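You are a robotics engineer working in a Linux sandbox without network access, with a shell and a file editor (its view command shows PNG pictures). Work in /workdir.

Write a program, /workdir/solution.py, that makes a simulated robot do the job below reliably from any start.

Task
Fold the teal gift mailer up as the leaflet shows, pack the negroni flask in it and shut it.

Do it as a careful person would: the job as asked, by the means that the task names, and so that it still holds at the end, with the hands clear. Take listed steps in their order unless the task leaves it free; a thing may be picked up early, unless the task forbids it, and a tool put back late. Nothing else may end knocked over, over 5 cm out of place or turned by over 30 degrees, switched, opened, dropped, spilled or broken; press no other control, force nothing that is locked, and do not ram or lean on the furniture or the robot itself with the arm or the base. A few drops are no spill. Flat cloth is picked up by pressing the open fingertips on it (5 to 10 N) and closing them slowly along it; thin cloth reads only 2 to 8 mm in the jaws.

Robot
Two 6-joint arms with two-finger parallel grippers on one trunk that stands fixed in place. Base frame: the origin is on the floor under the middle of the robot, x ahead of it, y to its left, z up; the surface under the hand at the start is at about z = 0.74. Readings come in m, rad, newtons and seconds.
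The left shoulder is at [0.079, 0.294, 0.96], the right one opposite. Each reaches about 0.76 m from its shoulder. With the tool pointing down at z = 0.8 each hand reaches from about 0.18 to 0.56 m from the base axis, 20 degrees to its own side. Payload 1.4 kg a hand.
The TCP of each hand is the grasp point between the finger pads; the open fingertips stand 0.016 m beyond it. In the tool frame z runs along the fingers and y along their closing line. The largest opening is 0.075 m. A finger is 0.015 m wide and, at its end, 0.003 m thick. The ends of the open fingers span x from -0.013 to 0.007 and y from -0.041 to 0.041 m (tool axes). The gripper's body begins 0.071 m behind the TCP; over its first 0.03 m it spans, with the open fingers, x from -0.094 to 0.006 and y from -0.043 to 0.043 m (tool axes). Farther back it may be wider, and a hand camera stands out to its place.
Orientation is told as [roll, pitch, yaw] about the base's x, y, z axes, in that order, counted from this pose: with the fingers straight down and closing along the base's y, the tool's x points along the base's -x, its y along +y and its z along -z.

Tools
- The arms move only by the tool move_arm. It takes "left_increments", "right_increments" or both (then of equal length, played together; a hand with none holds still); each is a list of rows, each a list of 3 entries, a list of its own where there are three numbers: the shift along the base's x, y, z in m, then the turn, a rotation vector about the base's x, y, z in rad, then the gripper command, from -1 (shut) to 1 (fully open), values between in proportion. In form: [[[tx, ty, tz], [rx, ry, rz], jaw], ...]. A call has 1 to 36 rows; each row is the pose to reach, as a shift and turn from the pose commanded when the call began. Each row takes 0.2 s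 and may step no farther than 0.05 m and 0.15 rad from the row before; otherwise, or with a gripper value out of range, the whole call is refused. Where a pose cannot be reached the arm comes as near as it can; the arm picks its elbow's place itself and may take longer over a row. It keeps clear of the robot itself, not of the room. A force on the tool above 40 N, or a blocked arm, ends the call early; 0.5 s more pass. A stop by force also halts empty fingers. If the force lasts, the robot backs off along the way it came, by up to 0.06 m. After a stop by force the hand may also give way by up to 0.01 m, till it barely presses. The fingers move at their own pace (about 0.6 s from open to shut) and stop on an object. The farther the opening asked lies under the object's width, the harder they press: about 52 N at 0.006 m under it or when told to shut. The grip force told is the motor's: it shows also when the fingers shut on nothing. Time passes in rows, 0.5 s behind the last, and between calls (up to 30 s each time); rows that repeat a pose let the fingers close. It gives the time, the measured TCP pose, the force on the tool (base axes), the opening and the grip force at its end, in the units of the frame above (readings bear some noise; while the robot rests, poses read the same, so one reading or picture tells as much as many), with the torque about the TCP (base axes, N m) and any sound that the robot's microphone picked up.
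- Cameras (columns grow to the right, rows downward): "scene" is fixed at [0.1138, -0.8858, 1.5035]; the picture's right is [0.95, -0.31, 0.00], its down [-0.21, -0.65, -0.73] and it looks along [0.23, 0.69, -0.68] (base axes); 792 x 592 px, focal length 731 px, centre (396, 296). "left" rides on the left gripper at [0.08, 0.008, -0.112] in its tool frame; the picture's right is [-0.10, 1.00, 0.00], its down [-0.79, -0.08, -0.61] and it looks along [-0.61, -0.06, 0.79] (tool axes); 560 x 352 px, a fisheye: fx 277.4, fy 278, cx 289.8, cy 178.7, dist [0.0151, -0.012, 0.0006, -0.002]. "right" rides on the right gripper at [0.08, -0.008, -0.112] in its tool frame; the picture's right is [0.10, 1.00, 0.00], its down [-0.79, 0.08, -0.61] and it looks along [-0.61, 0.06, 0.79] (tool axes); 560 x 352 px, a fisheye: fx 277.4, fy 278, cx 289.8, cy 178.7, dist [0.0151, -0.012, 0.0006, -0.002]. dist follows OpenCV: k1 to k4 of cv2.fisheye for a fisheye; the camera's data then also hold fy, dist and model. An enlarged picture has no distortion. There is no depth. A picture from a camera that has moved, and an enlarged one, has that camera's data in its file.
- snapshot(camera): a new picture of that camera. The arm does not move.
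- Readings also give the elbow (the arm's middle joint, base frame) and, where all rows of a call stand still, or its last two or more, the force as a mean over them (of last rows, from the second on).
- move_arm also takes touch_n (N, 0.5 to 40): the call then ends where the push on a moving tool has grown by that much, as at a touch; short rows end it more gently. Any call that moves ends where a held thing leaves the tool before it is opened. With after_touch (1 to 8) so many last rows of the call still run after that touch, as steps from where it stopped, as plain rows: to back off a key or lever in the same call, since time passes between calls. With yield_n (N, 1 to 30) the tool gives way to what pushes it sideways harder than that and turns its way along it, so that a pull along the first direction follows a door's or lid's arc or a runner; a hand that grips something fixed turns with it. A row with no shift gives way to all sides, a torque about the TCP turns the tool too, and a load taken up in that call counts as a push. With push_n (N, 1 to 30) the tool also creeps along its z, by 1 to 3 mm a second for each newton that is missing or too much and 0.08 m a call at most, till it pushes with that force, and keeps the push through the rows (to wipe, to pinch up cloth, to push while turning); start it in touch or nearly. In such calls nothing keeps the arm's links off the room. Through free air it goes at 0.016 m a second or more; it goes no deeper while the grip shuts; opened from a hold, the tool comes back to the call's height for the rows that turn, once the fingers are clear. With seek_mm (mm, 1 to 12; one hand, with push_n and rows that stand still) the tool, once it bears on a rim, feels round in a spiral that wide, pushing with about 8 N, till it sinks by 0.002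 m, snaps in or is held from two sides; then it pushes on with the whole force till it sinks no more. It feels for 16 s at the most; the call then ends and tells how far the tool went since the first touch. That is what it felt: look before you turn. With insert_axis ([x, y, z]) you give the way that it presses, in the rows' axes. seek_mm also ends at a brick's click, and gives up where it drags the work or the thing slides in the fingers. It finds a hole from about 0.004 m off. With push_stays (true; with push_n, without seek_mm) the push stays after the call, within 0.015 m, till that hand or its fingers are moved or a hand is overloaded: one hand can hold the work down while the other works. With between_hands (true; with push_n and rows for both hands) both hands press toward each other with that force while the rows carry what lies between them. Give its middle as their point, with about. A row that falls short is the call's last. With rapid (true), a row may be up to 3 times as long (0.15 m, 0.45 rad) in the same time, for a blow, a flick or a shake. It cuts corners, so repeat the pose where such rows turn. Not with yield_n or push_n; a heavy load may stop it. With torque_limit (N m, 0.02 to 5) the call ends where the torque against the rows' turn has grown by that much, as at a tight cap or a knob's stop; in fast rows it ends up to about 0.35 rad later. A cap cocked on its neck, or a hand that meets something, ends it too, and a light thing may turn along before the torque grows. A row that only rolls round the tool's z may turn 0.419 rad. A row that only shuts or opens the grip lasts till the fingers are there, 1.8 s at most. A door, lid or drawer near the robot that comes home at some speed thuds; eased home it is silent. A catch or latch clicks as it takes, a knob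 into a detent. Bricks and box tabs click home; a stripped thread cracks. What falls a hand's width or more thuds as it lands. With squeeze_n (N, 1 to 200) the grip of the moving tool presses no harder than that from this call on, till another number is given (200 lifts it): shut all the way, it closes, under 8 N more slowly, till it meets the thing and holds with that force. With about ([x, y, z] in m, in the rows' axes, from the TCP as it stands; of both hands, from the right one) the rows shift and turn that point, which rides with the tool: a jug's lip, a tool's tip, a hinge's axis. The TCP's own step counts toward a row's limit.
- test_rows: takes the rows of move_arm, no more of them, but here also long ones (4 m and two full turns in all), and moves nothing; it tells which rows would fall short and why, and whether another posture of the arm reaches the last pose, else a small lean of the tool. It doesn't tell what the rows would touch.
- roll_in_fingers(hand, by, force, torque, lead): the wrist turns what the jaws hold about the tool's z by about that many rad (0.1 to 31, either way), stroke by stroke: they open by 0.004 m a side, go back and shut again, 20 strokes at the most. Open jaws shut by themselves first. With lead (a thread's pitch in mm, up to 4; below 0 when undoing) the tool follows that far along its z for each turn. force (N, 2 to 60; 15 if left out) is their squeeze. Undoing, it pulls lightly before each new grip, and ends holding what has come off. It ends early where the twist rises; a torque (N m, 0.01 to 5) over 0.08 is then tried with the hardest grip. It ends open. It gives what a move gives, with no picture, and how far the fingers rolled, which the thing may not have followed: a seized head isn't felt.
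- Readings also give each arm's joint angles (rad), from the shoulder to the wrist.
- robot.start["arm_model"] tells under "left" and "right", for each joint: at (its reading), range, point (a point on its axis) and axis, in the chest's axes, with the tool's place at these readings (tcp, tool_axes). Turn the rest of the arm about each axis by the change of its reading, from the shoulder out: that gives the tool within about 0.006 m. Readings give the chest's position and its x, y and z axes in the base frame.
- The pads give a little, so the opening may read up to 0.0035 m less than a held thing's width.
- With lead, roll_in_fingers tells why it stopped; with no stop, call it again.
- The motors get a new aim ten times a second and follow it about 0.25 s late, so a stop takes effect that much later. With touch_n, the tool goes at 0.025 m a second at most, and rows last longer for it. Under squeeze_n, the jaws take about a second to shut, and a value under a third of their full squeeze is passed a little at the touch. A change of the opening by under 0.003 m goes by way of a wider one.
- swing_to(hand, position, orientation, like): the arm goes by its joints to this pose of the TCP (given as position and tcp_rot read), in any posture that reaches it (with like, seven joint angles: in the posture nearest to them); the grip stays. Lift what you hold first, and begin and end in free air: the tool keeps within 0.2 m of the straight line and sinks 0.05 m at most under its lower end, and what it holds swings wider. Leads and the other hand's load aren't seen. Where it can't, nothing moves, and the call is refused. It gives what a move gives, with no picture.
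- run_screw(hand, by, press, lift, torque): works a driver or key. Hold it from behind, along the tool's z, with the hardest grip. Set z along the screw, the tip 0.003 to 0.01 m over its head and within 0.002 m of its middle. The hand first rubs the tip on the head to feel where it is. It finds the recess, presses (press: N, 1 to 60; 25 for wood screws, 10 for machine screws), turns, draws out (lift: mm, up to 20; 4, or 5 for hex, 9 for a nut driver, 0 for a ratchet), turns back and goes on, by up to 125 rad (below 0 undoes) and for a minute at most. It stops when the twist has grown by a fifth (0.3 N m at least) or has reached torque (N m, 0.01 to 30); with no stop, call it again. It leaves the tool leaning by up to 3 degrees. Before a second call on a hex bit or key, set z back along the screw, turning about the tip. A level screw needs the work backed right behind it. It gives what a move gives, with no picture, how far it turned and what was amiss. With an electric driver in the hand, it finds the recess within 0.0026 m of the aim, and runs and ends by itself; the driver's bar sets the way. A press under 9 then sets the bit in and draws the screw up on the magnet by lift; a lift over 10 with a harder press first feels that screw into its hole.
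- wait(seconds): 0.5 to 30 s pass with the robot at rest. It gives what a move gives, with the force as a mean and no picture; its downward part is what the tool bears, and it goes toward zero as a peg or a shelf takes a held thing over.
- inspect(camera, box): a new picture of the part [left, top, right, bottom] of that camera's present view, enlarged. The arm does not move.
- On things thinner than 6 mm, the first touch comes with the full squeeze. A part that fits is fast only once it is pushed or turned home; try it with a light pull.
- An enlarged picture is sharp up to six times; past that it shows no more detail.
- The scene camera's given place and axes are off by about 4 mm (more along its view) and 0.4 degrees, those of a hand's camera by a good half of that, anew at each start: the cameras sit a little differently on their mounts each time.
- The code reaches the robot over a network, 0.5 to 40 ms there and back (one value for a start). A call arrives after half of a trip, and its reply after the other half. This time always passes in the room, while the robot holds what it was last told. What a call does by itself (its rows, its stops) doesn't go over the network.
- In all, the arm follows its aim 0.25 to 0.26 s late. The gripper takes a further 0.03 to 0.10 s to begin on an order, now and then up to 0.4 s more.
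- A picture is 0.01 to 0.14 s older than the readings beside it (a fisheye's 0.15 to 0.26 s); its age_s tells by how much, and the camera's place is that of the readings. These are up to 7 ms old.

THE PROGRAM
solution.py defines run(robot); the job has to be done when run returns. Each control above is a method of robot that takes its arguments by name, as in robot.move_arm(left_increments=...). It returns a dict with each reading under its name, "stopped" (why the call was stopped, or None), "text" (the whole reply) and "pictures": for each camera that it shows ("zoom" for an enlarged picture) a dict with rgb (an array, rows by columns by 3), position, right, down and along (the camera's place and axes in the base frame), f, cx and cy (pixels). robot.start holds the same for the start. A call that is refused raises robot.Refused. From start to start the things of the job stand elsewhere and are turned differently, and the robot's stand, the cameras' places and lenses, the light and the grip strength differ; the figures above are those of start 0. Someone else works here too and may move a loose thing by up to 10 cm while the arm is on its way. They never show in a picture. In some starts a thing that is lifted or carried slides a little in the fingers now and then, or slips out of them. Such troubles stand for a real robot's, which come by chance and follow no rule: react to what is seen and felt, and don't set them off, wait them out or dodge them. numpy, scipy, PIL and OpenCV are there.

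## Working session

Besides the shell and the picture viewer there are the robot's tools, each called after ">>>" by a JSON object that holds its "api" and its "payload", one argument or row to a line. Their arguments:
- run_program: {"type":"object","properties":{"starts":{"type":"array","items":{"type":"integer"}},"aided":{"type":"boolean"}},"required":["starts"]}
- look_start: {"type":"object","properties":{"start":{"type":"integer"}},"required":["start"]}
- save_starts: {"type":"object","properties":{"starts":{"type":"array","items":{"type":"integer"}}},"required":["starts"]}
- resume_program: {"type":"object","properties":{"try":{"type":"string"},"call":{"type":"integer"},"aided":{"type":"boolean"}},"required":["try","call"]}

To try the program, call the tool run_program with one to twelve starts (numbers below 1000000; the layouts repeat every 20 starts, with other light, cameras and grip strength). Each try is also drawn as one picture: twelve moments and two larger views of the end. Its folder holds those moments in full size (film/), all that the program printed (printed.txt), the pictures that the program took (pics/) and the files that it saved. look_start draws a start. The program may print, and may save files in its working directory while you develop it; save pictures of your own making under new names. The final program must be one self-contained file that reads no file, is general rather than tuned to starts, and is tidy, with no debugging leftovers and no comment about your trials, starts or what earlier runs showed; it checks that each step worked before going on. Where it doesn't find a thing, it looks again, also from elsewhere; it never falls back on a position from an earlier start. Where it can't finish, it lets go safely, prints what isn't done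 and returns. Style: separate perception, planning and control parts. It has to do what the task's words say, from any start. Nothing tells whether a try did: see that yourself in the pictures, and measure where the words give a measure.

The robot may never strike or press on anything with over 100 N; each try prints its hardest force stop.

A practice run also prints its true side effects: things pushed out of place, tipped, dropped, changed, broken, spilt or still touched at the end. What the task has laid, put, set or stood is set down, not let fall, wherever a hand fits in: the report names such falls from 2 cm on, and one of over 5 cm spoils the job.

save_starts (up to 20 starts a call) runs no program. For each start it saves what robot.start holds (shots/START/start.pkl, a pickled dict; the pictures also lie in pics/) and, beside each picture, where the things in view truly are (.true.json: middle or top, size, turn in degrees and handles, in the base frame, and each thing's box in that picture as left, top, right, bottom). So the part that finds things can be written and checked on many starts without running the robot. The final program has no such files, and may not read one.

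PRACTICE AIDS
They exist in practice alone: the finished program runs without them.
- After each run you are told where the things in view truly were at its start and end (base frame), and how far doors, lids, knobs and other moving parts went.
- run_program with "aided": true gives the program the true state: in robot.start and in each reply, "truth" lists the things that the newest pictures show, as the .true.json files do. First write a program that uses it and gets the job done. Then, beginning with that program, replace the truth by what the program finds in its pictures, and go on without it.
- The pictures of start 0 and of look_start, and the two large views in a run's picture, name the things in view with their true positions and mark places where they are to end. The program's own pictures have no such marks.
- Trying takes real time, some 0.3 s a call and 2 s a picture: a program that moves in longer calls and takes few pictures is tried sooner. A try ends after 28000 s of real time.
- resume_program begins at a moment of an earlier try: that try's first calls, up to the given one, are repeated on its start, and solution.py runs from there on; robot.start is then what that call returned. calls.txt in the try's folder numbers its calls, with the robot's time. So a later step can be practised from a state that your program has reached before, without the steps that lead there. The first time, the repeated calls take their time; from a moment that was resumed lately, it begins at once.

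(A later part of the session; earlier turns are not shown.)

```bash
cd /workdir; cat src/40_see.py src/60_ctl.py
```

```text
# =============================================================================
# Perception
# =============================================================================

class View:
    """A picture with its lens; side is the hand that took it, or 0 for the scene camera."""

    def __init__(self, picture, side, joints=None):
        self.picture, self.side, self.joints = picture, side, joints
        self.rgb = np.asarray(picture["rgb"], np.float32)
        self.height, self.width = self.rgb.shape[:2]

    def project(self, points):
        """Pixels of points given in the camera's frame."""
        lens = self.picture
        if lens.get("model") == "fisheye":
            off = np.hypot(points[:, 0], points[:, 1]) + 1e-12
            angle = np.arctan2(off, points[:, 2])
            gain = angle * np.polyval(np.r_[lens["dist"][::-1], 1], np.minimum(angle, 1.4) ** 2) / off
        else:
            gain = 1 / np.maximum(points[:, 2], 1e-3)
        return np.c_[points[:, 0] * gain * lens["f"] + lens["cx"] - 0.5,
                     points[:, 1] * gain * lens.get("fy", lens["f"]) + lens["cy"] - 0.5]

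    def shows(self, pixels, border=4):
        return ((pixels > border) & (pixels < np.array([self.width, self.height]) - 1 - border)).all(-1)

    def colours(self, pixels):
        pixels = np.float32(pixels)
        return cv2.remap(self.rgb, pixels[..., 0], pixels[..., 1], cv2.INTER_LINEAR,
                         borderMode=cv2.BORDER_REPLICATE)

    def edge_normals(self, points, along, out):
        """Pixels of points on edges, and the unit ways across the edges."""
        pixels = self.project(points)
        tangent = self.project(points + 1e-4 * along) - pixels
        normals = np.c_[tangent[:, 1], -tangent[:, 0]] / (np.linalg.norm(tangent, axis=1)[:, None] + 1e-12)
        outward = ((self.project(points + 1e-4 * out) - pixels) * normals).sum(1)
        return pixels, normals * np.where(outward < 0, -1, 1)[:, None]


def tealness(rgb):
    return (rgb[..., 1] + rgb[..., 2]) / 2 - rgb[..., 0]


def is_teal(rgb):
    return (tealness(rgb) > 0.22 * rgb[..., 1] + 4) & (rgb[..., 1] > 0.85 * rgb[..., 2])


def peaks(strength, steps):
    """Index, place and height of the highest value in each row."""
    rows = np.arange(len(strength))
    best = strength.argmax(1).clip(1, len(steps) - 2)
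    a, b, c = (strength[rows, best + i] for i in (-1, 0, 1))
    fine = (0.5 * (a - c) / np.minimum(a - 2 * b + c, -1e-6)).clip(-1, 1)
    return best, steps[best] + fine * (steps[1] - steps[0]), b


def slopes(function, at, step=1e-6):
    """A vector function's value and its Jacobian."""
    value = function(at)
    return value, np.array([function(at + step * unit) - value for unit in np.eye(len(at))]).T / step


def fit_blank(view, blank, reaches=(30, 20, 10, 5, 3, 3)):
    """Fit the flat blank's frame, as the camera sees it, to the rim of the teal.

    Gives the frame and the information that the picture holds on it, or None.
    """
    for reach in reaches:
        turn = blank[:3, :3].T
        pixels, normals = view.edge_normals(apply(blank, RIM), RIM_OUT[:, [1, 0, 2]] * (-1, 1, 0) @ turn,
                                            RIM_OUT @ turn)
        steps = np.arange(-reach - 8, reach + 8.1, 0.5)
        strip = view.colours(pixels[:, None] + normals[:, None] * steps[:, None])
        teal, light = cv2.GaussianBlur(tealness(strip), (7, 1), 1.4), strip.mean(2)
        best, offset, height = peaks((np.roll(teal, 2, 1) - np.roll(teal, -2, 1))[:, 16:-16], steps[16:-16])
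        found, rows = pixels + normals * offset[:, None], np.arange(len(RIM))
        good = (height > 12) & (light[rows, best + 32] > 0.7 * light[rows, best + 8]) & view.shows(found)
        if good.sum() < 50:
            return None
        for turn in range(6):
            miss, jac = slopes(lambda x: ((view.project(apply(blank @ delta(x), RIM[good])) - found[good])
                                          * normals[good]).sum(1), np.zeros(6))
            weight = 1 / (1 + (miss / max(reach / 6 if turn > 1 else reach, 0.4)) ** 2)
            information = jac.T @ (jac * weight[:, None]) + np.diag([1e4] * 3 + [1e2] * 3)
            blank = blank @ delta(-np.linalg.solve(information, jac.T @ (weight * miss)))
    close = np.abs(miss) < 0.8
    return (blank, information) if close.sum() > 60 and close.mean() > 0.75 else None


class Calibration:
    """Finds where the arms and cameras truly are, from views of the flat blank."""

    SCENE_SPREAD = np.r_[0.004, 0.004, 0.008, [0.006] * 3]
    ARM_PLAY = np.r_[[0.0006] * 3, [0.0025] * 3]

    def __init__(self, arms, scene_picture):
        self.arms = arms
        self.scene_given = camera_pose(scene_picture)
        self.scene_correction = np.zeros(6)
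        self.sightings = []
        self.places = []

    def camera(self, view):
        if view.side:
            return self.arms[view.side].camera(view.joints)
        return self.scene_given @ delta(self.scene_correction)

    def new_place(self, place):
        """The views that follow show the blank at a place of its own."""
        self.places.append(np.array(place, float))

    def add(self, view):
        fit = fit_blank(view, inv(self.camera(view)) @ on_table(self.places[-1]))
        if fit is None:
            return False
        blank, information = fit
        doubt = np.linalg.inv(information)
        if view.side:
            tcp = inv(blank) @ inv(self.arms[view.side].mount)
            carry = slopes(lambda x: undelta(tcp @ delta(x) @ inv(tcp)), np.zeros(6))[1] * self.ARM_PLAY
            doubt = doubt + carry @ carry.T
        self.sightings.append((view.side, view.joints, len(self.places) - 1, inv(blank),
                               np.linalg.cholesky(np.linalg.inv(doubt)).T))
        return True

    def solve(self):
        size = len(ArmModel.SPREAD)
        slots = {LEFT: np.arange(size), RIGHT: size + np.arange(size), 0: 2 * size + np.arange(6)}
        state = np.concatenate([self.arms[LEFT].correction, self.arms[RIGHT].correction,
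                                self.scene_correction, *self.places])
        prior = np.r_[ArmModel.SPREAD, ArmModel.SPREAD, self.SCENE_SPREAD, [10.0] * 3 * len(self.places)] ** -2
        for turn in range(4):
            normal, pull, scores = np.diag(prior), prior * state, []
            for side, joints, place, seen, whiten in self.sightings:
                def misfit(x):
                    eye = self.arms[side].camera(joints, x[:-3]) if side else self.scene_given @ delta(x[:-3])
                    return whiten @ undelta(seen @ inv(eye) @ on_table(x[-3:]))

                used = np.r_[slots[side], 2 * size + 6 + 3 * place + np.arange(3)]
                miss, jac = slopes(misfit, state[used])
                weight = 1 / (1 + miss @ miss / 40) if turn else 1
                normal[np.ix_(used, used)] += weight * jac.T @ jac
                pull[used] += weight * jac.T @ miss
                scores.append(miss @ miss)
            state = state - np.linalg.solve(normal, pull)
        for side in SIDES:
            self.arms[side].correction = state[slots[side]]
        self.scene_correction = state[slots[0]]
        self.places = list(state[2 * size + 6:].reshape(-1, 3))
        return scores


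# =============================================================================
# Control
# =============================================================================

class Aim:
    """A fingertip pose, the jaws' opening and the force to bear on the work there."""

    def __init__(self, tip, opening=0.0, force=(0, 0, 0), joints=None):
        self.tip, self.opening, self.joints = tip, opening, joints
        self.force = np.array(force, float)


class Servo:
    """Turns aims into commands for one arm, allowing for its softness and friction."""

    STIFFNESS = np.array([250.0, 300, 250, 28, 23, 6])
    FRICTION = np.array([0.1, 0.3, 0.3, 0.55, 0.55, 0.65]) * DEG

    def __init__(self, model, start):
        self.model, self.side = model, model.side
        self.joints = model.rest
        self.read(start)
        self.command = read_pose(start, self.side)
        self.wanted = self.joints
        self.opening, self.force = FULL_OPENING, np.zeros(3)
        self.sliding = np.zeros(6)
        self.lag = np.c_[self.FRICTION, np.zeros(6)]
        self.lag_doubt = np.array([np.diag([0.25 * DEG, 0.5 * DEG]) ** 2] * 6)

    def read(self, reply):
        name = NAME[self.side]
        rough = np.array(reply[name + "_joint angles"])[REAL_JOINTS]
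        fine = self.model.solve(read_pose(reply, self.side), rough, self.model.read_tcp)
        self.joints = rough if fine is None else fine
        self.read_opening = reply[name + "_opening"]

    def tip(self):
        return self.model.tip(self.joints)

    def aim(self):
        return Aim(self.model.tip(self.wanted), self.opening, self.force, self.wanted)

    def commands(self, aims):
        """The TCP poses to command for a run of aims."""
        poses, last = [], self.joints
        for aim in aims:
            self.sliding = np.clip(self.sliding + (aim.joints - last) / (0.1 * DEG), -1, 1)
            torque = self.model.jacobian(aim.joints)[:3].T @ aim.force
            joints = aim.joints + torque / self.STIFFNESS + self.lag[:, 0] * self.sliding + self.lag[:, 1]
            self.sent = np.clip(joints, self.model.low + 0.01, self.model.high - 0.01)
            poses.append(self.model.read_tcp(self.sent))
            last = aim.joints
        self.wanted, self.opening, self.force = aims[-1].joints, aims[-1].opening, aims[-1].force
        return poses

    def learn(self):
        """Update friction and bias from where a move through free air came to rest."""
        for i in np.flatnonzero(np.abs(self.sliding) == 1):
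            row = np.array([self.sliding[i], 1.0])
            gain = self.lag_doubt[i] @ row / (row @ self.lag_doubt[i] @ row + (0.25 * DEG) ** 2)
            surprise = self.sent[i] - self.joints[i] - row @ self.lag[i]
            self.lag[i] += gain * np.clip(surprise, -DEG, DEG)
            self.lag_doubt[i] += np.diag([0, 0.04 * DEG]) ** 2 - np.outer(gain, row @ self.lag_doubt[i])

    def resync(self, reply):
        self.command = read_pose(reply, self.side)
        self.wanted, self.force = self.joints, np.zeros(3)


class Motion:
    """Plays paths of aims on one arm or on both together."""

    ROW_TIME = 0.2
    JAW_STEP = 0.0035

    def __init__(self, robot, arms):
        self.robot = robot
        self.servos = {s: Servo(arms[s], robot.start) for s in SIDES}
        self.reply = robot.start

    def play(self, rows, **options):
        """Run one aim a row; rows maps a side to its aims, with their joints solved."""
        count = max(len(aims) for aims in rows.values())
        rows = {s: aims + aims[-1:] * (count - len(aims)) for s, aims in rows.items()}
        poses = {s: [self.servos[s].command] + self.servos[s].commands(aims) for s, aims in rows.items()}
        steps = []
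        for i in range(count):
            gaps = np.array([gap(poses[s][i + 1], poses[s][i]) for s in rows])
            parts = 1 + int(max(np.linalg.norm(gaps[:, :3], axis=1).max() / 0.049,
                                np.linalg.norm(gaps[:, 3:], axis=1).max() / 0.148))
            steps += [{s: (blend(poses[s][i], poses[s][i + 1], (k + 1) / parts), rows[s][i].opening)
                       for s in rows} for k in range(parts)]
        for first in range(0, len(steps), 36):
            chunk, call = steps[first:first + 36], {}
            for s in rows:
                moves = [(gap(step[s][0], self.servos[s].command), step[s][1]) for step in chunk]
                call[NAME[s] + "_increments"] = [
                    [move[:3].tolist(), move[3:].tolist(), float(np.clip(2 * opening / FULL_OPENING - 1, -1, 1))]
                    for move, opening in moves]
            self.reply = self.robot.move_arm(**call, **options)
            for s, servo in self.servos.items():
                servo.read(self.reply)
                if s in rows:
                    servo.command = chunk[-1][s][0]
            if self.reply["stopped"] or "out of reach" in self.reply["text"]:
                for s in rows:
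                    self.servos[s].resync(self.reply)
                raise Failed("an arm was stopped on its way")

    def path(self, ways, speed=0.08, turn_speed=0.6, **options):
        """Straight lines through aims; ways maps a side to its list of them."""
        last = {s: self.servos[s].aim() for s in ways}
        joints = {s: last[s].joints for s in ways}
        rows = {s: [] for s in ways}
        for leg in range(max(len(aims) for aims in ways.values())):
            goal = {s: aims[min(leg, len(aims) - 1)] for s, aims in ways.items()}
            seconds = max(max(np.linalg.norm(gap(goal[s].tip, last[s].tip)[:3]) / speed,
                              np.linalg.norm(gap(goal[s].tip, last[s].tip)[3:]) / turn_speed,
                              np.linalg.norm(goal[s].force - last[s].force) / 20,
                              abs(goal[s].opening - last[s].opening) / 0.1) for s in ways)
            count = max(1, int(np.ceil(seconds / self.ROW_TIME - 0.2)))
            for s in ways:
                a, b, model = last[s], goal[s], self.servos[s].model
                notches = max(1, int(abs(b.opening - a.opening) / self.JAW_STEP))
                for part in np.arange(1, count + 1) / count:
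                    tip = blend(a.tip, b.tip, part)
                    joints[s] = model.solve(tip, joints[s])
                    if model.room(joints[s]) < 0:
                        raise Failed(f"the {NAME[s]} hand cannot reach its work")
                    opening = a.opening + round(part * notches) / notches * (b.opening - a.opening)
                    rows[s].append(Aim(tip, opening, a.force + part * (b.force - a.force), joints[s]))
            last = goal
        self.play(rows, **options)

    def swing(self, goals):
        """Go through free air by the joints; goals maps a side to its aim."""
        ends, count = {}, 2
        for s, goal in goals.items():
            servo = self.servos[s]
            ends[s] = servo.model.solve(goal.tip)
            if servo.model.room(ends[s]) < 0:
                raise Failed(f"the {NAME[s]} hand cannot reach its work")
            move = gap(goal.tip, servo.aim().tip)
            count = max(count, 2 + int(max(np.linalg.norm(move[:3]) / 0.04, np.linalg.norm(move[3:]) / 0.13,
                                           np.abs(ends[s] - servo.wanted).max() / 0.14)))
        parts = np.r_[np.arange(1, count) / (count - 0.8), 1]
        self.play({s: [Aim(None, goal.opening, joints=ends[s] * part + self.servos[s].wanted * (1 - part))
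                       for part in parts] for s, goal in goals.items()})
        for s in goals:
            self.servos[s].learn()

    def look(self, *sides):
        """New views from these cameras, once the arms have come to rest."""
        time.sleep(0.4)
        return [self.view(s, self.robot.snapshot(camera=NAME.get(s, "scene"))) for s in sides]

    def view(self, side, reply):
        picture = reply["pictures"][NAME.get(side, "scene")]
        if not side:
            return View(picture, 0)
        servo = self.servos[side]
        joints = servo.model.solve(camera_pose(picture) @ inv(servo.model.mount), servo.joints,
                                   servo.model.read_tcp)
        return View(picture, side, servo.joints if joints is None else joints)


def attitude(side, yaw=0.0, back=0.0, out=0.0):
    """A hand's axes in the mailer's frame, mirrored for the two sides.

    At yaw 0 the jaws close along v and the fingers' slanted edge faces the lid;
    yaw turns that edge toward the other hand. The wrist then leans toward the
    lid (back) and toward the hand's own side (out). All in degrees.
    """
    return rotv((-side * out * DEG, back * DEG, 0)) @ rotv((0, 0, -side * yaw * DEG)) @ DOWN
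```

```bash
cd /workdir; cat src/dev.py src/x.py src/p.py src/e6.py build.sh show.sh dry.py tool.py
```

```text
import faulthandler,sys,traceback
np.set_printoptions(precision=1,suppress=True,linewidth=220)
SHORT={'front wall':'front','back wall':'back','lid':'lid','tuck flap':'flap'}
for _s in SIDES:
    for a,b in(('front ear','front ear'),('back ear','back ear'),('lid wing','wing'),('outer wall','outer'),('wall top','top'),('inner wall','inner')): SHORT[NAME[_s]+' '+a]=(b,_s)
def nm(k): return k if isinstance(k,str) else ('L' if k[1]>0 else 'R')+k[0].replace('front ','f').replace('back ','b')
def ff(d): return ' '.join(f'{nm(k)}={v:.1f}' if abs(v)<10 else f'{nm(k)}={v:.0f}' for k,v in d.items())
class Dev:
    def __init__(s,robot,limit=1500):
        s.r=robot;s.start=robot.start;s.Refused=robot.Refused;s.t0=time.time();s.limit=limit;s.n=0;s.folds={};s.things={};s.log=[];s.f=open('dev.txt','w');s.t=0;s.fresh={}
        s.note(robot.start);s.arm()
    def arm(s): faulthandler.dump_traceback_later(400,exit=True,file=s.f)
    def p(s,*a): print(*a,file=s.f,flush=True)
    def note(s,o):
        s.fresh={}
        for t in o.get('truth') or []:
            s.things[t['name']]=t
            if t['name'][17:] in SHORT: s.fresh[SHORT[t['name'][17:]]]=t['now']
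        s.folds.update(s.fresh);s.t=o.get('time',s.t)
    def place(s):
        m=s.things['teal gift mailer'];return np.r_[m['centre'][:2],(m['yaw']+90)*DEG]
    def __getattr__(s,name):
        def call(**k):
            if time.time()-s.t0>s.limit: raise SystemExit('dev time limit')
            s.arm();o=getattr(s.r,name)(**k);s.n+=1;s.note(o)
            t=[x for x in o['text'].split('\n') if x and not x.startswith(('left_','right_','chest','time','stops so','taken')) and 'allow a turn' not in x and 'its own' not in x]
            if t: s.p('  !!',s.n,name,t)
            return o
        return call
class _P(pickle.Pickler):
    def persistent_id(s,o): return o.__name__ if isinstance(o,type) and globals().get(o.__name__) is o else ('DEV' if isinstance(o,Dev) else None)
def save_state(D,obj):
    _P(open(f'state_{D.n}.pkl','wb')).dump((obj,D.n,D.folds,D.things));D.p('== checkpoint',D.n)
def load_state(D,path):
    class U(pickle.Unpickler):
        def persistent_load(s,n): return D if n=='DEV' else globals()[n]
    import io,base64,zlib
    obj,D.n,D.folds,D.things=U(io.BytesIO(zlib.decompress(base64.b64decode(path))) if len(path)>300 else open(path,'rb')).load();return obj
STATE=None
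def A(s,u,v,z,yaw=0,back=0,out=0,f=(0,0,0),o=0): return Aim(B@pose(attitude(s,yaw,back,out),np.array([u,s*v,z])*MM),o*MM,B[:3,:3]@(np.array(f)*[1,s,1]))
def W(s): return (inv(B)@M.servos[s].tip())[:3,3]/MM*[1,s,1]
def rep(tag,*ss):
    x=''
    for s in ss:
        v=M.servos[s];x+=f" {NAME[s][0]}{B[:3,:3].T@(v.tip()-v.aim().tip)[:3,3]/MM*[1,s,1]}"
    m=D.things['teal gift mailer'];p=inv(B)@G@on_table(D.place())
    D.p(' '.join(f"{D.n} {tag} {x} | {ff({k:v for k,v in D.fresh.items() if abs(v-D.shown.get(k,0))>.9})} @{p[0,3]/MM:.0f},{p[1,3]/MM:.0f},{np.arctan2(p[1,0],p[0,0])/DEG:.0f}".split())+(f" z{m['centre'][2]} tilt{m['tilt']}" if m['tilt']>0.5 or m['centre'][2]>.7425 else ''))
    D.shown.update({k:v for k,v in D.fresh.items() if abs(v-D.shown.get(k,0))>.9})
def zoom(u=0,v=0,w=130,z=40):
    v0=View(dict(LENS,rgb=np.zeros((1,1,3))),0);x,y=v0.project(apply(inv(C.camera(v0))@B,[[u*MM,v*MM,z*MM]]))[0]
    D.inspect(camera='scene',box=[max(x-w,0),max(y-w*.75,0),min(x+w,792),min(y+w*.75,592)])
def keep(): save_state(D,(arms,C,M.servos,B,LENS,G))
def retrue():
    global B
    B=G@on_table(D.place())
def run(robot):
    global D,M,C,B,arms,LENS,G
    D=robot=Dev(robot);D.shown={}
    try:
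        M=Motion.__new__(Motion);M.robot=D;M.reply=D.start
        arms,C,M.servos,B,LENS,*G=load_state(D,STATE)
        D.snapshot(camera='scene');G=G[0] if G else B@inv(on_table(D.place()))
        experiment()
    except (Failed,AssertionError): D.p(traceback.format_exc(limit=3));zoom()
def close(s,y=0,w=46):
    v0=View(dict(model='fisheye',dist=[0.0151,-0.012,0.0006,-0.002],f=277.4,fy=278,cx=289.8,cy=178.7,rgb=np.zeros((1,1,3))),s)
    x,y=v0.project(apply(inv(arms[s].mount)@TIP,[[0,y*MM,0]]))[0];D.inspect(camera=NAME[s],box=[x-w,y-w*.63,x+w,y+w*.63])
def pad(s,u,v,z,out,back=0,f=(0,0,0),o=30):
    """aim such that the outer pad's edge is at v and the lowest corner at z"""
    a=A(s,u,v,z,0,back,out,f=f,o=o);R=a.tip[:3,:3];e=R@[0,s*o/2,0]
    lowest=min((R@[x,s*(o/2+y),0])[2] for x in(-5,4) for y in(0,2))
    a.tip[:3,3]-=np.r_[e[:2],lowest]*MM;return a
def padat(s,ref,aim): return np.array(ref)+B[:3,:3].T@(M.servos[s].tip()-aim.tip)[:3,3]/MM*[1,s,1]
def pry(s,u,hinge,r,out=12,f=11,top=38,back=0):
    def P(t,d,z,f=0): return pad(s,u,hinge+(r+d)*np.cos(t*DEG),z+(r+d)*np.sin(t*DEG),out,back,(0,-f*np.cos(t*DEG),-f*np.sin(t*DEG)))
    for k in range(3):
        M.path({s:[P(0,10,25),P(0,4,5),P(0,3,-4)]},.08);z0=padat(s,(0,0,0),P(0,0,0))[2]
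        M.path({s:[P(0,-4,z0-1,f/2),P(0,-4,z0-1.5,f),P(0,-4,z0-1.5,f)]},.04);seat=padat(s,(0,0,0),P(0,0,z0))
        M.path({s:[P(t,-4,z0,f) for t in (1,2,*np.linspace(0,top,5)[1:])]},.04)
        e=padat(s,(0,0,0),P(top,-4,z0));rep(f'pry z0 {z0:.1f} seat {seat} o {M.servos[s].read_opening/MM:.1f}',s)
        if e[1]>-6: D.wait(seconds=1.5)
        M.path({s:[P(top,6,z0+2),P(top-4,16,z0)]},.06);rep('off')
        if e[1]>-6: return
    raise Failed('pry')
def holder(s,u,v,att=(90,0,25),f=12):
    M.swing({s:A(s,u,v,70,*att)});M.path({s:[A(s,u,v,14,*att),A(s,u,v,4,*att),A(s,u,v,4,*att,f=(0,0,-f))]})
def up(s,d=60):
    a=M.servos[s].aim();M.path({s:[Aim(shift(0,0,.006)@a.tip,a.opening),Aim(shift(0,0,d*MM)@a.tip,a.opening)]},.12)
DRY=0
def fork(wall,w,e,g,r,h,o,n=0):
    F=panel_frames({wall:w,(wall+' ear',1):e},B)[wall+' ear',1];sg=1 if wall=='back' else -1
    z=-np.array([sg*np.sin(g*DEG),np.cos(g*DEG),0]);y=np.array([0,0,-1.])
    return Aim(F@pose(np.c_[np.cross(y,z),y,z],np.array([sg*(54+h),90+r,1.3+n])*MM),o*MM)
def L(s,u,r,t): return A(s,u,90+r*np.cos(t*DEG)-10.6,r*np.sin(t*DEG)+10.6,0,0,45,o=30)
def park(s): M.swing({s:A(s,-70,260,150,0,-10,10)})
def wall_up(wall):
    sg=1 if wall=='back' else -1
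    r,h,g=(16,30,68) if sg<0 else (30,31,43)
    u=sg*76
    M.swing({1:pad(1,u,150,40,12)});holder(-1,*((-30,30,(90,0,25)) if sg<0 else (22,20,(90,-22,22))),f=11)
    pry(1,u,90,51)
    M.path({1:[L(1,u,64,14),L(1,u,58,4)]},.06);rep('low',1)
    M.path({1:[L(1,u,43,5),L(1,u,43,14),L(1,u,43,26),L(1,u,42,38),L(1,u,41,47),fork(wall,0,47,3,30,24,20,7),fork(wall,0,45,10,r+2,h-2,6)]},.04);rep('fork',1);assert DRY or D.folds[wall+' ear',1]>20
    K=[(10,45,12),(20,45,15),(30,43,22),(40,40,30),(50,33,40),(60,25,50),(70,14,60),(85,2,g)] if sg<0 else [(10,45,15),(20,45,20),(30,43,22),(40,40,25),(50,33,27),(60,25,30),(70,14,35),(82,2,g)]
    M.path({1:[fork(wall,*k,r,h,6) for k in K[:4]]},.04,.4);rep('w40',1)
    M.path({1:[fork(wall,*k,r,h,6) for k in K[4:]]},.04,.4);rep('w85 %s'%M.reply['right_wrist_force'],1)
    M.path({1:[fork(wall,*K[-1],r,h,0)]*2});rep('clamp %.1f'%(M.servos[1].read_opening/MM),1);zoom(u,90,90)
    up(-1,75);park(-1)
    M.path({1:[fork(wall,w,0,g,r,h,0) for w in (95,105,115,125,133,141)]},.04,.4);rep('w141',1);zoom()
    D.wait(seconds=6);rep('held')
    M.path({1:[fork(wall,w,3,g,r,h,0) for w in (130,115,100,84)]},.04,.4);rep('w84',1)
    M.path({1:[fork(wall,84,3,g,r,h,26),fork(wall,84,3,g,r+50*np.cos(g*DEG),h+50*np.sin(g*DEG),26)]},.06);rep('free')
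    M.path({1:[A(1,u*.6,190,110,0,0,20)]},.1)
def experiment():
    wall_up('front');retrue();keep()
    wall_up('back');zoom();D.wait(seconds=10);rep('end');retrue();keep()
#!/bin/bash
# build.sh [-s run call] files...
cd /workdir; S=""
if [ "$1" = -s ]; then S=$(ls runs/$2*/state_$3.pkl); echo $S; shift 3; fi
cat src/[0-9]*.py src/dev.py "$@" > solution.py
[ -n "$S" ] && python3 -c "import base64,zlib;print('STATE=%r'%base64.b64encode(zlib.compress(open('$S','rb').read())).decode())" >> solution.py
python3 -m py_compile solution.py
#!/bin/bash
cd /workdir; date; R=$(ls -d runs/* | tail -1); cat $R/dev.txt; python3 montage.py pics/m.png ${1:-3} ${2:-480} $(ls $R/pics/*${4:-zoom}.png | tail -${3:-12})
import solution as S, os
from solution import *
import tool as TL
os.makedirs('/tmp/dry',exist_ok=True)
st=pickle.load(open('shots/0/start.pkl','rb'));os.chdir('/tmp/dry')
def play(self,rows,**kw):
    count=max(len(a) for a in rows.values());worst={};self.robot.n+=1
    for i in range(count):
        for s,a in rows.items():
            a=a[min(i,len(a)-1)];v=self.servos[s]
            if np.abs(a.joints-v.joints).max()>.3: worst['jump',s]=-np.abs(a.joints-v.joints).max()
            v.joints=v.wanted=v.sent=a.joints;v.opening=v.read_opening=a.opening;v.force=a.force
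            r=v.model.room(a.joints)
            if r<0.06: worst['room',s]=min(worst.get(('room',s),1),r/10)
        H={s:TL.arm_solids(v.model,v.joints,v.opening) for s,v in self.servos.items()}
        c=clearances(H[1],H[-1],0.008)
        for s in rows:
            c.update(clearances(H[s],TL.PLATE,0.008))
            if s<0: c.update(clearances(H[s],TL.LEAF,0.015))
            if getattr(S,'EXPECT',None): c.update({((s,k[0]),k[1]):d for k,d in clearances(H[s],{k:v for k,v in card_solids(S.EXPECT[0],S.B).items() if k not in S.EXPECT[1]},0.004).items() if k[0][-1]!=0 or k[1] in S.EXPECT[0]})
            for k,(so,at) in H[s].items():
                z=apply(at,so.corners)[:,2].min()-TABLE_Z
                if z<(-0.006 if k[-1]==0 else 0.006): c[k,'table']=z
        for k,d in c.items(): worst[k]=min(worst.get(k,1),d)
    if worst: print(self.robot.n,[f.line[:50] for f in traceback.extract_stack() if f.name not in('play','path','swing','go')][-1],str([(k,round(float(d)*1000)) for k,d in sorted(worst.items(),key=lambda x:x[1])[:3]]).replace("'",''))
Motion.play=play;Motion.look=lambda s,*a:[]
S.zoom=S.rep=S.keep=S.retrue=lambda *a,**k:None
S.DRY=1;Dev.p=lambda s,*a:print(*a)
class R:
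    start=st;Refused=KeyError
    def __getattr__(s,n): return lambda **k:dict(st,text='')
S.run(R());print('dry done')
import glob
for _f in sorted(glob.glob('src/[1-6]*.py')): exec(open(_f).read())
import itertools
np.set_printoptions(precision=1,suppress=True,linewidth=200)
st=pickle.load(open('shots/0/start.pkl','rb'))
ARM={s:ArmModel(st,s) for s in SIDES}
PLATE={'plate':(loft((850,-90,152,-470,470),(895,-90,152,-470,470),spacing=0.02),np.eye(4))}
def leaflet(k):
    a,b=pickle.load(open('/workdir/lay.pkl','rb'))[k][:2];t=(b-a)/np.linalg.norm(b-a);n=np.array([-t[1],t[0],0])
    a=b-t*max(.42,np.linalg.norm(b-a))
    return Solid([p+o for p in(a,b) for o in(0*n,.2*n,.1*n+[0,0,.28])],0.02),np.eye(4)
LEAF={('leaf',k):leaflet(k) for k in (0,5,6,14,17)}
_ball=np.array([v for v in itertools.product((-1,0,1),repeat=3) if any(v)],float);BALL=Solid(_ball/np.linalg.norm(_ball,axis=1)[:,None]*.04,1)
def arm_solids(model,q,opening):
    H=hand_solids(model.tip(q),opening);p=model.chain(q)[2]
    for i,c in enumerate([p[4],p[3],(p[3]+p[4])/2,.8*p[3]+.2*p[2],.6*p[3]+.4*p[2]]): H['wrist',i]=(BALL,shift(*c))
    return H
def low(H): return min(apply(at,so.corners)[:,2].min()-TABLE_Z+(0.006 if k[0]=='finger' and k[-1]==0 else 0) for k,(so,at) in H.items())
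def worst(c): return min(((d,k) for k,d in c.items()),key=lambda x:x[0],default=(0.02,None))
def probe(B,s,tip,o=0,folds=(),skip=lambda a,b:False,other=None,seed=None):
    q=ARM[s].solve(B@tip,seed);r=ARM[s].room(q)
    if r<0: return dict(room=(r*.1,None))
    H=arm_solids(ARM[s],q,o*MM);out=dict(room=(r*.1,q),table=(low(H),None),plate=worst(clearances(H,PLATE)))
    if s<0: out['leaf']=worst(clearances(H,LEAF))
    if other: out['other']=worst(clearances(H,other))
    if folds: out['card']=min((worst({k:d for k,d in clearances(H,card_solids(f,B)).items() if not skip(*k)}) for f in folds),key=lambda x:x[0])
    return out
def score(p): return min(v[0] for v in p.values())*1000
def say(p): return ' '.join(f"{k}={v[0]*1000:.0f}"+(f"{v[1]}" if k in('card','other') else '') for k,v in p.items() if v[0]<.0199).replace("'",'')
def T(s,u,v,z,yaw=0,back=0,out=0): return pose(attitude(s,yaw,back,out),np.array([u,s*v,z])*MM)
```

View /workdir/start0/pics/000_scene.png

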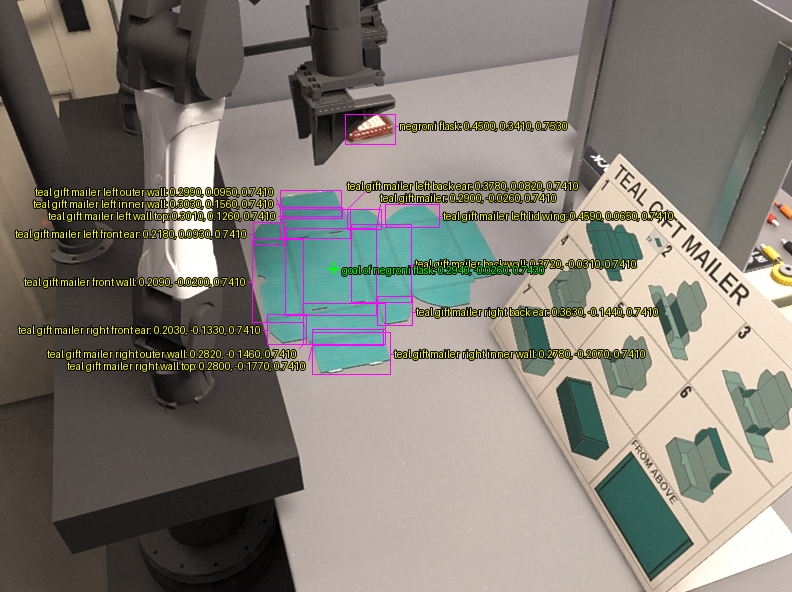

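```bash
cd /workdir; ls pics runs | head -120; cat runs/036_start0/dev.txt; cat shots/0/pics/000_scene.true.json | head -c 6000
```

```text
pics:
all0.png
all1.png
lay.png
m.png
m2.png
rect.png
rect_raw.png

runs:
002_start0
003_start0
004_start0
004_start11
005_start0
005_start11
006_start0
007_start0
008_start0
009_start0
010_start0
011_start0
012_start0
013_start0
014_start0
015_start0
016_start0
017_start0
018_start0
019_start0
020_start0
021_start0
022_start0
023_start0
024_start0
025_start0
026_start0
027_start0
028_start0
029_start0
030_start0
031_start0
032_start0
033_start0
034_start0
035_start0
036_start0
66 pry z0 -2.6 seat [-1.6 -4.4 0.9] o 30.5 l[-1.5 2.4 -0.2] | Lfear=33 @0,0,-0
68 off | Lfear=13 @0,0,-0
69 low l[-2.9 2.9 -1.6] | @0,0,-0
70 fork l[-8.1 2.7 -3.6] | Lfear=39 @0,1,-0
71 w40 l[-1.2 5.1 -5.9] | Lfear=46 front=16 @-2,4,2
72 w85 [-2.9, -4.7, 29.9] l[-22.1 -1.2 0.1] | Lfear=49 front=55 Rfear=-1.1 Router=4.2 Rbear=3.8 @-13,12,16 z0.748 tilt4
73 clamp 12.6 l[-21.7 -1. 0.2] | @-13,12,16 z0.748 tilt4
77 w141 l[ 8.6 -5.1 -1. ] | Lfear=8.7 Louter=-13 Ltop=5.6 Linner=4.5 front=130 back=4.0 Rtop=1.0 lid=1.4 Router=1.4 @45,-14,8 z0.753 tilt6
79 held | Lfear=7.2 Louter=-12 front=131 @40,-14,7 z0.754 tilt7
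80 w84 l[-4.1 2.5 -1. ] | Lfear=6.1 Louter=-3.2 Ltop=1.3 Linner=1.3 front=77 back=2.2 @-2,-11,3 z0.765 tilt8
81 free | Lfear=18 Louter=-0.1 back=-0.1 Router=0.0 Rbear=1.2 @0,-12,3
== checkpoint 82
88 pry z0 -1.7 seat [-1. -5.8 0.8] o 30.5 l[ 0.5 3. -4.5] | Lbear=27 lid=0.0 @4,1,-0
90 off | Lbear=9.7 @5,1,-0
91 low l[-1. 1.6 -1.4] | @5,1,-0
92 fork l[ 5.3 1. -3.4] | Lbear=41 @5,1,-0
  !! 93 move_arm ['stopped in row 7 (right hand): the force on the tool passed its limit at 40 N (the readings are from after the stop); the commanded pose is now the measured one']
Traceback (most recent call last):
  File "solution.py", line 736, in run
    experiment()
    ~~~~~~~~~~^^
  File "solution.py", line 789, in experiment
    wall_up('back');zoom();D.wait(seconds=10);rep('end');retrue();keep()
    ~~~~~~~^^^^^^^^
  File "solution.py", line 778, in wall_up
    M.path({1:[fork(wall,*k,r,h,6) for k in K[:4]]},.04,.4);rep('w40',1)
    ~~~~~~^^^^^^^^^^^^^^^^^^^^^^^^^^^^^^^^^^^^^^^^^^^^^^^^^
<run_path>.Failed: an arm was stopped on its way

{"time_s": 0.0, "things": [{"name": "teal gift mailer", "centre": [0.29, -0.026, 0.741], "size": [0.186, 0.108, 0.003], "yaw": -94.0, "tilt": 0, "foot_top_z": [0.74, 0.743], "box": [285, 228, 376, 315]}, {"name": "negroni flask", "centre": [0.45, 0.341, 0.753], "size": [0.057, 0.125, 0.027], "yaw": 97.0, "tilt": 0, "foot_top_z": [0.74, 0.767], "box": [345, 114, 395, 144]}, {"name": "teal gift mailer inside", "top": [0.294, -0.026, 0.743], "size": [0.142, 0.081], "yaw": -94.0}, {"name": "teal gift mailer left inner wall", "centre": [0.303, 0.156, 0.741], "handles": [[0.304, 0.175, 0.741]], "moves": "turns", "axis": [1.0, -0.07, 0.0], "pivot": [0.301, 0.129, 0.741], "now": 0.0, "shut_open": [90.0, 0.0], "box": [280, 190, 341, 216]}, {"name": "teal gift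 mailer left wall top", "centre": [0.301, 0.126, 0.741], "moves": "turns", "axis": [1.0, -0.07, 0.0], "pivot": [0.301, 0.122, 0.741], "now": 0.0, "shut_open": [90.0, 0.0], "box": [282, 207, 342, 218]}, {"name": "teal gift mailer left outer wall", "centre": [0.299, 0.095, 0.741], "moves": "turns", "axis": [1.0, -0.07, 0.0], "pivot": [0.297, 0.067, 0.741], "now": -0.0, "shut_open": [90.0, 0.0], "box": [280, 209, 350, 238]}, {"name": "teal gift mailer left back ear", "centre": [0.378, 0.082, 0.741], "handles": [[0.376, 0.101, 0.741]], "moves": "turns", "axis": [1.0, -0.07, 0.0], "pivot": [0.379, 0.058, 0.741], "now": 0.0, "shut_open": [90.0, 0.0], "box": [347, 209, 381, 229]}, {"name": "teal gift mailer right outer wall", "centre": [0.282, -0.146, 0.741], "moves": "turns", "axis": [-1.0, 0.07, 0.0], "pivot": [0.284, -0.119, 0.741], "now": -0.0, "shut_open": [90.0, 0.0], "box": [303, 303, 385, 344]}, {"name": "teal gift mailer right front ear", "centre": [0.203, -0.133, 0.741], "handles": [[0.205, -0.152, 0.741]], "moves": "turns", "axis": [-1.0, 0.07, 0.0], "pivot": [0.202, -0.11, 0.741], "now": -0.0, "shut_open": [90.0, 0.0], "box": [267, 314, 306, 344]}, {"name": "teal gift mailer front wall", "centre": [0.209, -0.02, 0.741], "moves": "turns", "axis": [0.07, 1.0, 0.0], "pivot": [0.237, -0.022, 0.741], "now": 0.0, "shut_open": [90.0, 0.0], "box": [252, 239, 303, 322]}, {"name": "teal gift mailer left front ear", "centre": [0.218, 0.093, 0.741], "handles": [[0.223, 0.111, 0.741]], "moves": "turns", "axis": [1.0, -0.07, 0.0], "pivot": [0.215, 0.07, 0.741], "now": -0.0, "shut_open": [90.0, 0.0], "box": [253, 222, 284, 244]}, {"name": "teal gift mailer right wall top", "centre": [0.28, -0.177, 0.741], "moves": "turns", "axis": [-1.0, 0.07, 0.0], "pivot": [0.28, -0.174, 0.741],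 "now": 0.0, "shut_open": [90.0, 0.0], "box": [312, 329, 383, 345]}, {"name": "teal gift mailer left lid wing", "centre": [0.459, 0.065, 0.741], "handles": [[0.472, 0.082, 0.741]], "moves": "turns", "axis": [1.0, -0.07, 0.0], "pivot": [0.455, 0.045, 0.741], "now": 0.0, "shut_open": [90.0, 0.0], "box": [385, 204, 439, 227]}, {"name": "teal gift mailer right back ear", "centre": [0.363, -0.144, 0.741], "handles": [[0.357, -0.162, 0.741]], "moves": "turns", "axis": [-1.0, 0.07, 0.0], "pivot": [0.366, -0.121, 0.741], "now": 0.0, "shut_open": [90.0, 0.0], "box": [377, 296, 412, 325]}, {"name": "teal gift mailer back wall", "centre": [0.372, -0.031, 0.741], "moves": "turns", "axis": [-0.07, -1.0, 0.0], "pivot": [0.344, -0.029, 0.741], "now": -0.0, "shut_open": [90.0, 0.0], "box": [351, 224, 411, 302]}, {"name": "teal gift mailer right inner wall", "centre": [0.278, -0.207, 0.741], "handles": [[0.277, -0.227, 0.741]], "moves": "turns", "axis": [-1.0, 0.07, 0.0], "pivot": [0.28, -0.18, 0.741], "now": 0.0, "shut_open": [90.0, 0.0], "box": [312, 332, 390, 374]}]}
```

```bash
cd /workdir; grep -l "front=[1-9][0-9]" runs/*/dev.txt runs/*/printed.txt 2>/dev/null; for r in 010 011 012 013; do echo == $r; head -c 900 runs/${r}_start0/dev.txt; done; cat s1.py | head -30
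```

```text
runs/036_start0/dev.txt
== 010
60 above | l [ 9.2 54.9 23.8] e[-0.8 -0.1 -1.2] | r [-122.6 -50.6 18.9] e[-0.6 -0.6 -1.1] | [0.372, -0.002, 0.742] -90.0
  !! 61 move_arm ["right hand out of reach, approached as far as the arm can: row 1 (row 1: the arm would meet the robot's body; short by 0.008 m and 0.0 rad)"]
== 011
60 above | l [ 8.8 55. 23.7] e[-1.2 0. -1.3] | r [-122.7 -50. 19.2] e[-0.7 0. -0.8] | [0.372, -0.002, 0.742] -90.0
61 down | l [ 7.1 57.2 -0.5] e[-2.9 2.2 -3.1] | r [-121. -52.3 1.8] e[-1. -2.3 0.8] | [0.372, -0.002, 0.741] -90.0
== checkpoint 61
62 press | l [ 7. 56.9 -0.5] e[-3. 1.9 -3.1] | r [-119.3 -53. 2.1] e[-7.3 -3. 0.8] | [0.372, -0.002, 0.741] -90.0
64 20 | l [ 6.9 56.9 -0.4] e[-3.1 1.9 -3. ] | r [-101.8 -48.2 21.7] e[6.9 1.8 1.6] | [0.372, -0.002, 0.741] -90.0
66 45 | l [ 6.9 56.9 -0.4] e[-3.1 1.9 -3. ] | r [-87.2 -48.1 31.8] e[-0.5 1.9 0.8] | [0.372, -0.002, 0.741] -90.0
67 to 60 | r [-78.6 -48.5 38.3] e[-0.6 1.5 0.6] | [0.372, -0.002, 0.741] -90.0
68 back 12 | r [-98.8 -52.1 9.9] e[-0.7 -2.1 -0.1] | [0.372, -0.002, 0.741] -90.0
69 to 90 | r [-59. -49.7 43.3] e[-2. 0.3 0. ] | [0.372, -0.002, 0.741] -90.0
70 back 20 | r [-97.5 -50.1 15.7] e[-1.1 -0.1 0. ] | [0.372, -0.002, 0.74== 012
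63 press 4 | r [-111.3 -50.7 2.3] e[ 0.7 -0.7 1.3] | [0.372, -0.002, 0.741] -90.0
64 press 8 | r [-110.2 -51.2 2.5] e[ 1.8 -1.2 1.5] | [0.372, -0.002, 0.741] -90.0
65 press 11 | r [-109. -51.6 2.6] e[ 3. -1.6 1.6] | [0.372, -0.002, 0.741] -90.0
67 lift 2 | r [-109.1 -51. 3.9] e[ 2.8 -1. 0.9] | [0.372, -0.002, 0.741] -90.0
68 lift 4 | r [-109.5 -50.4 4.9] e[ 2.3 -0.4 0. ] | [0.372, -0.002, 0.741] -90.0
69 lift 7 | r [-106.9 -48.8 8.7] e[4.7 1.2 1. ] | [0.372, -0.002, 0.741] -90.0
70 lift 12 | r [-103.9 -44.9 14.3] e[6.8 5.1 1.9] | [0.372, -0.002, 0.741] -90.0
71 lift 20 | r [-102.3 -47.4 21.3] e[6.4 2.6 1.5] | [0.372, -0.002, 0.741] -90.0
== checkpoint 72
73 45 | l [ 7.3 57. -0.4] e[-2.7 2. -3. ] | r [-88.7 -49.9 31.7] e[-2. 0.1 1. ] | [0.372, -0.002, 0.741] -90.0
74 to 60 | r [-79.1 -49.1 37.9] e[-1.1 0.9 0.5] | [0.372, -0.002, 0.741] -90.0
75 back 12 | r [-99.2 -50.9 9.4] e[-1.1 -0.9 -0== 013
63 press 6 [-6.3, -2.5, 9.7] | r [-119.1 -52.3 1.4] e[-7.1 -2.3 1.4] | [0.372, -0.002, 0.741] -90.0
64 press 12 [-9.7, 3.4, 9.4] | r [-117.6 -53.3 1.9] e[-5.6 -3.3 1.9] | [0.372, -0.002, 0.741] -90.0
66 lift 1 [-9.9, 3.2, 8.4] | r [-117.3 -53.4 2.1] e[-5.3 -3.4 1.2] | [0.372, -0.002, 0.741] -90.0
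67 lift 2 [-5.2, -2.3, 2.5] | r [-106.5 -53.9 3.3] e[ 5.4 -3.9 1.4] | front=0.4 [0.374, -0.002, 0.741] -89.0
68 lift 3 [-3.4, 0.1, -2.3] | r [-105.2 -54.1 4.1] e[ 6.7 -4.1 1.3] | front=0.6 [0.374, -0.002, 0.741] -89.0
69 lift 4 [-3.4, 0.1, -2.8] | r [-105.1 -54. 4.3] e[ 6.7 -4. 0.5] | front=0.7 [0.374, -0.002, 0.741] -89.0
71 lift 6 [-4.3, 0.7, -2.5] | r [-105.1 -54.3 6.9] e[ 6.6 -4.3 1.1] | front=3.3 [0.375, -0.002, 0.741] -89.0
72 lift 9 [0.5, 1.4, -2.1] | r [-98.6 -50.7 11.5] e[12.7 -0.7 2.9] | front=0.6 [0.375, -0.002, 0.741] -89.0
73 lift 13 [0.3, -0.7, -2.4] | r [-89.3 -42.9 16.9] e[21.3 7from tool import *
B=on_table((.36,.03,0))
def fork(wall,w,e,g,r=27,h=27):
    f={wall:w,(wall+' ear',1):e};F=panel_frames(f)[wall+' ear',1];sg=1 if wall=='back' else -1
    d=np.array([sg*np.sin(g*DEG),np.cos(g*DEG),0]);z=-d;y=np.array([0,0,-1.]);x=np.cross(y,z)
    return F@pose(np.c_[x,y,z],np.array([sg*(54+h),90+r,1.3])*MM),f
for wall,r,h in(('back',28,27),('back',30,32),('front',16,32)):
  for w,e in ((0,45),(20,45),(40,40),(60,25),(85,0),(120,0),(140,0),(147,0)):
      print(wall,r,h,w,e,end=': ')
      for g in range(0,85,5):
        t,f=fork(wall,w,e,g,r,h);p=probe(B,1,t,6,[f],lambda a,b:a[0]=='finger' and b in(wall,(wall+' ear',1)))
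        if score(p)>0: print('%d:%.0f'%(g,score(p)),end=' ')
      print()
```

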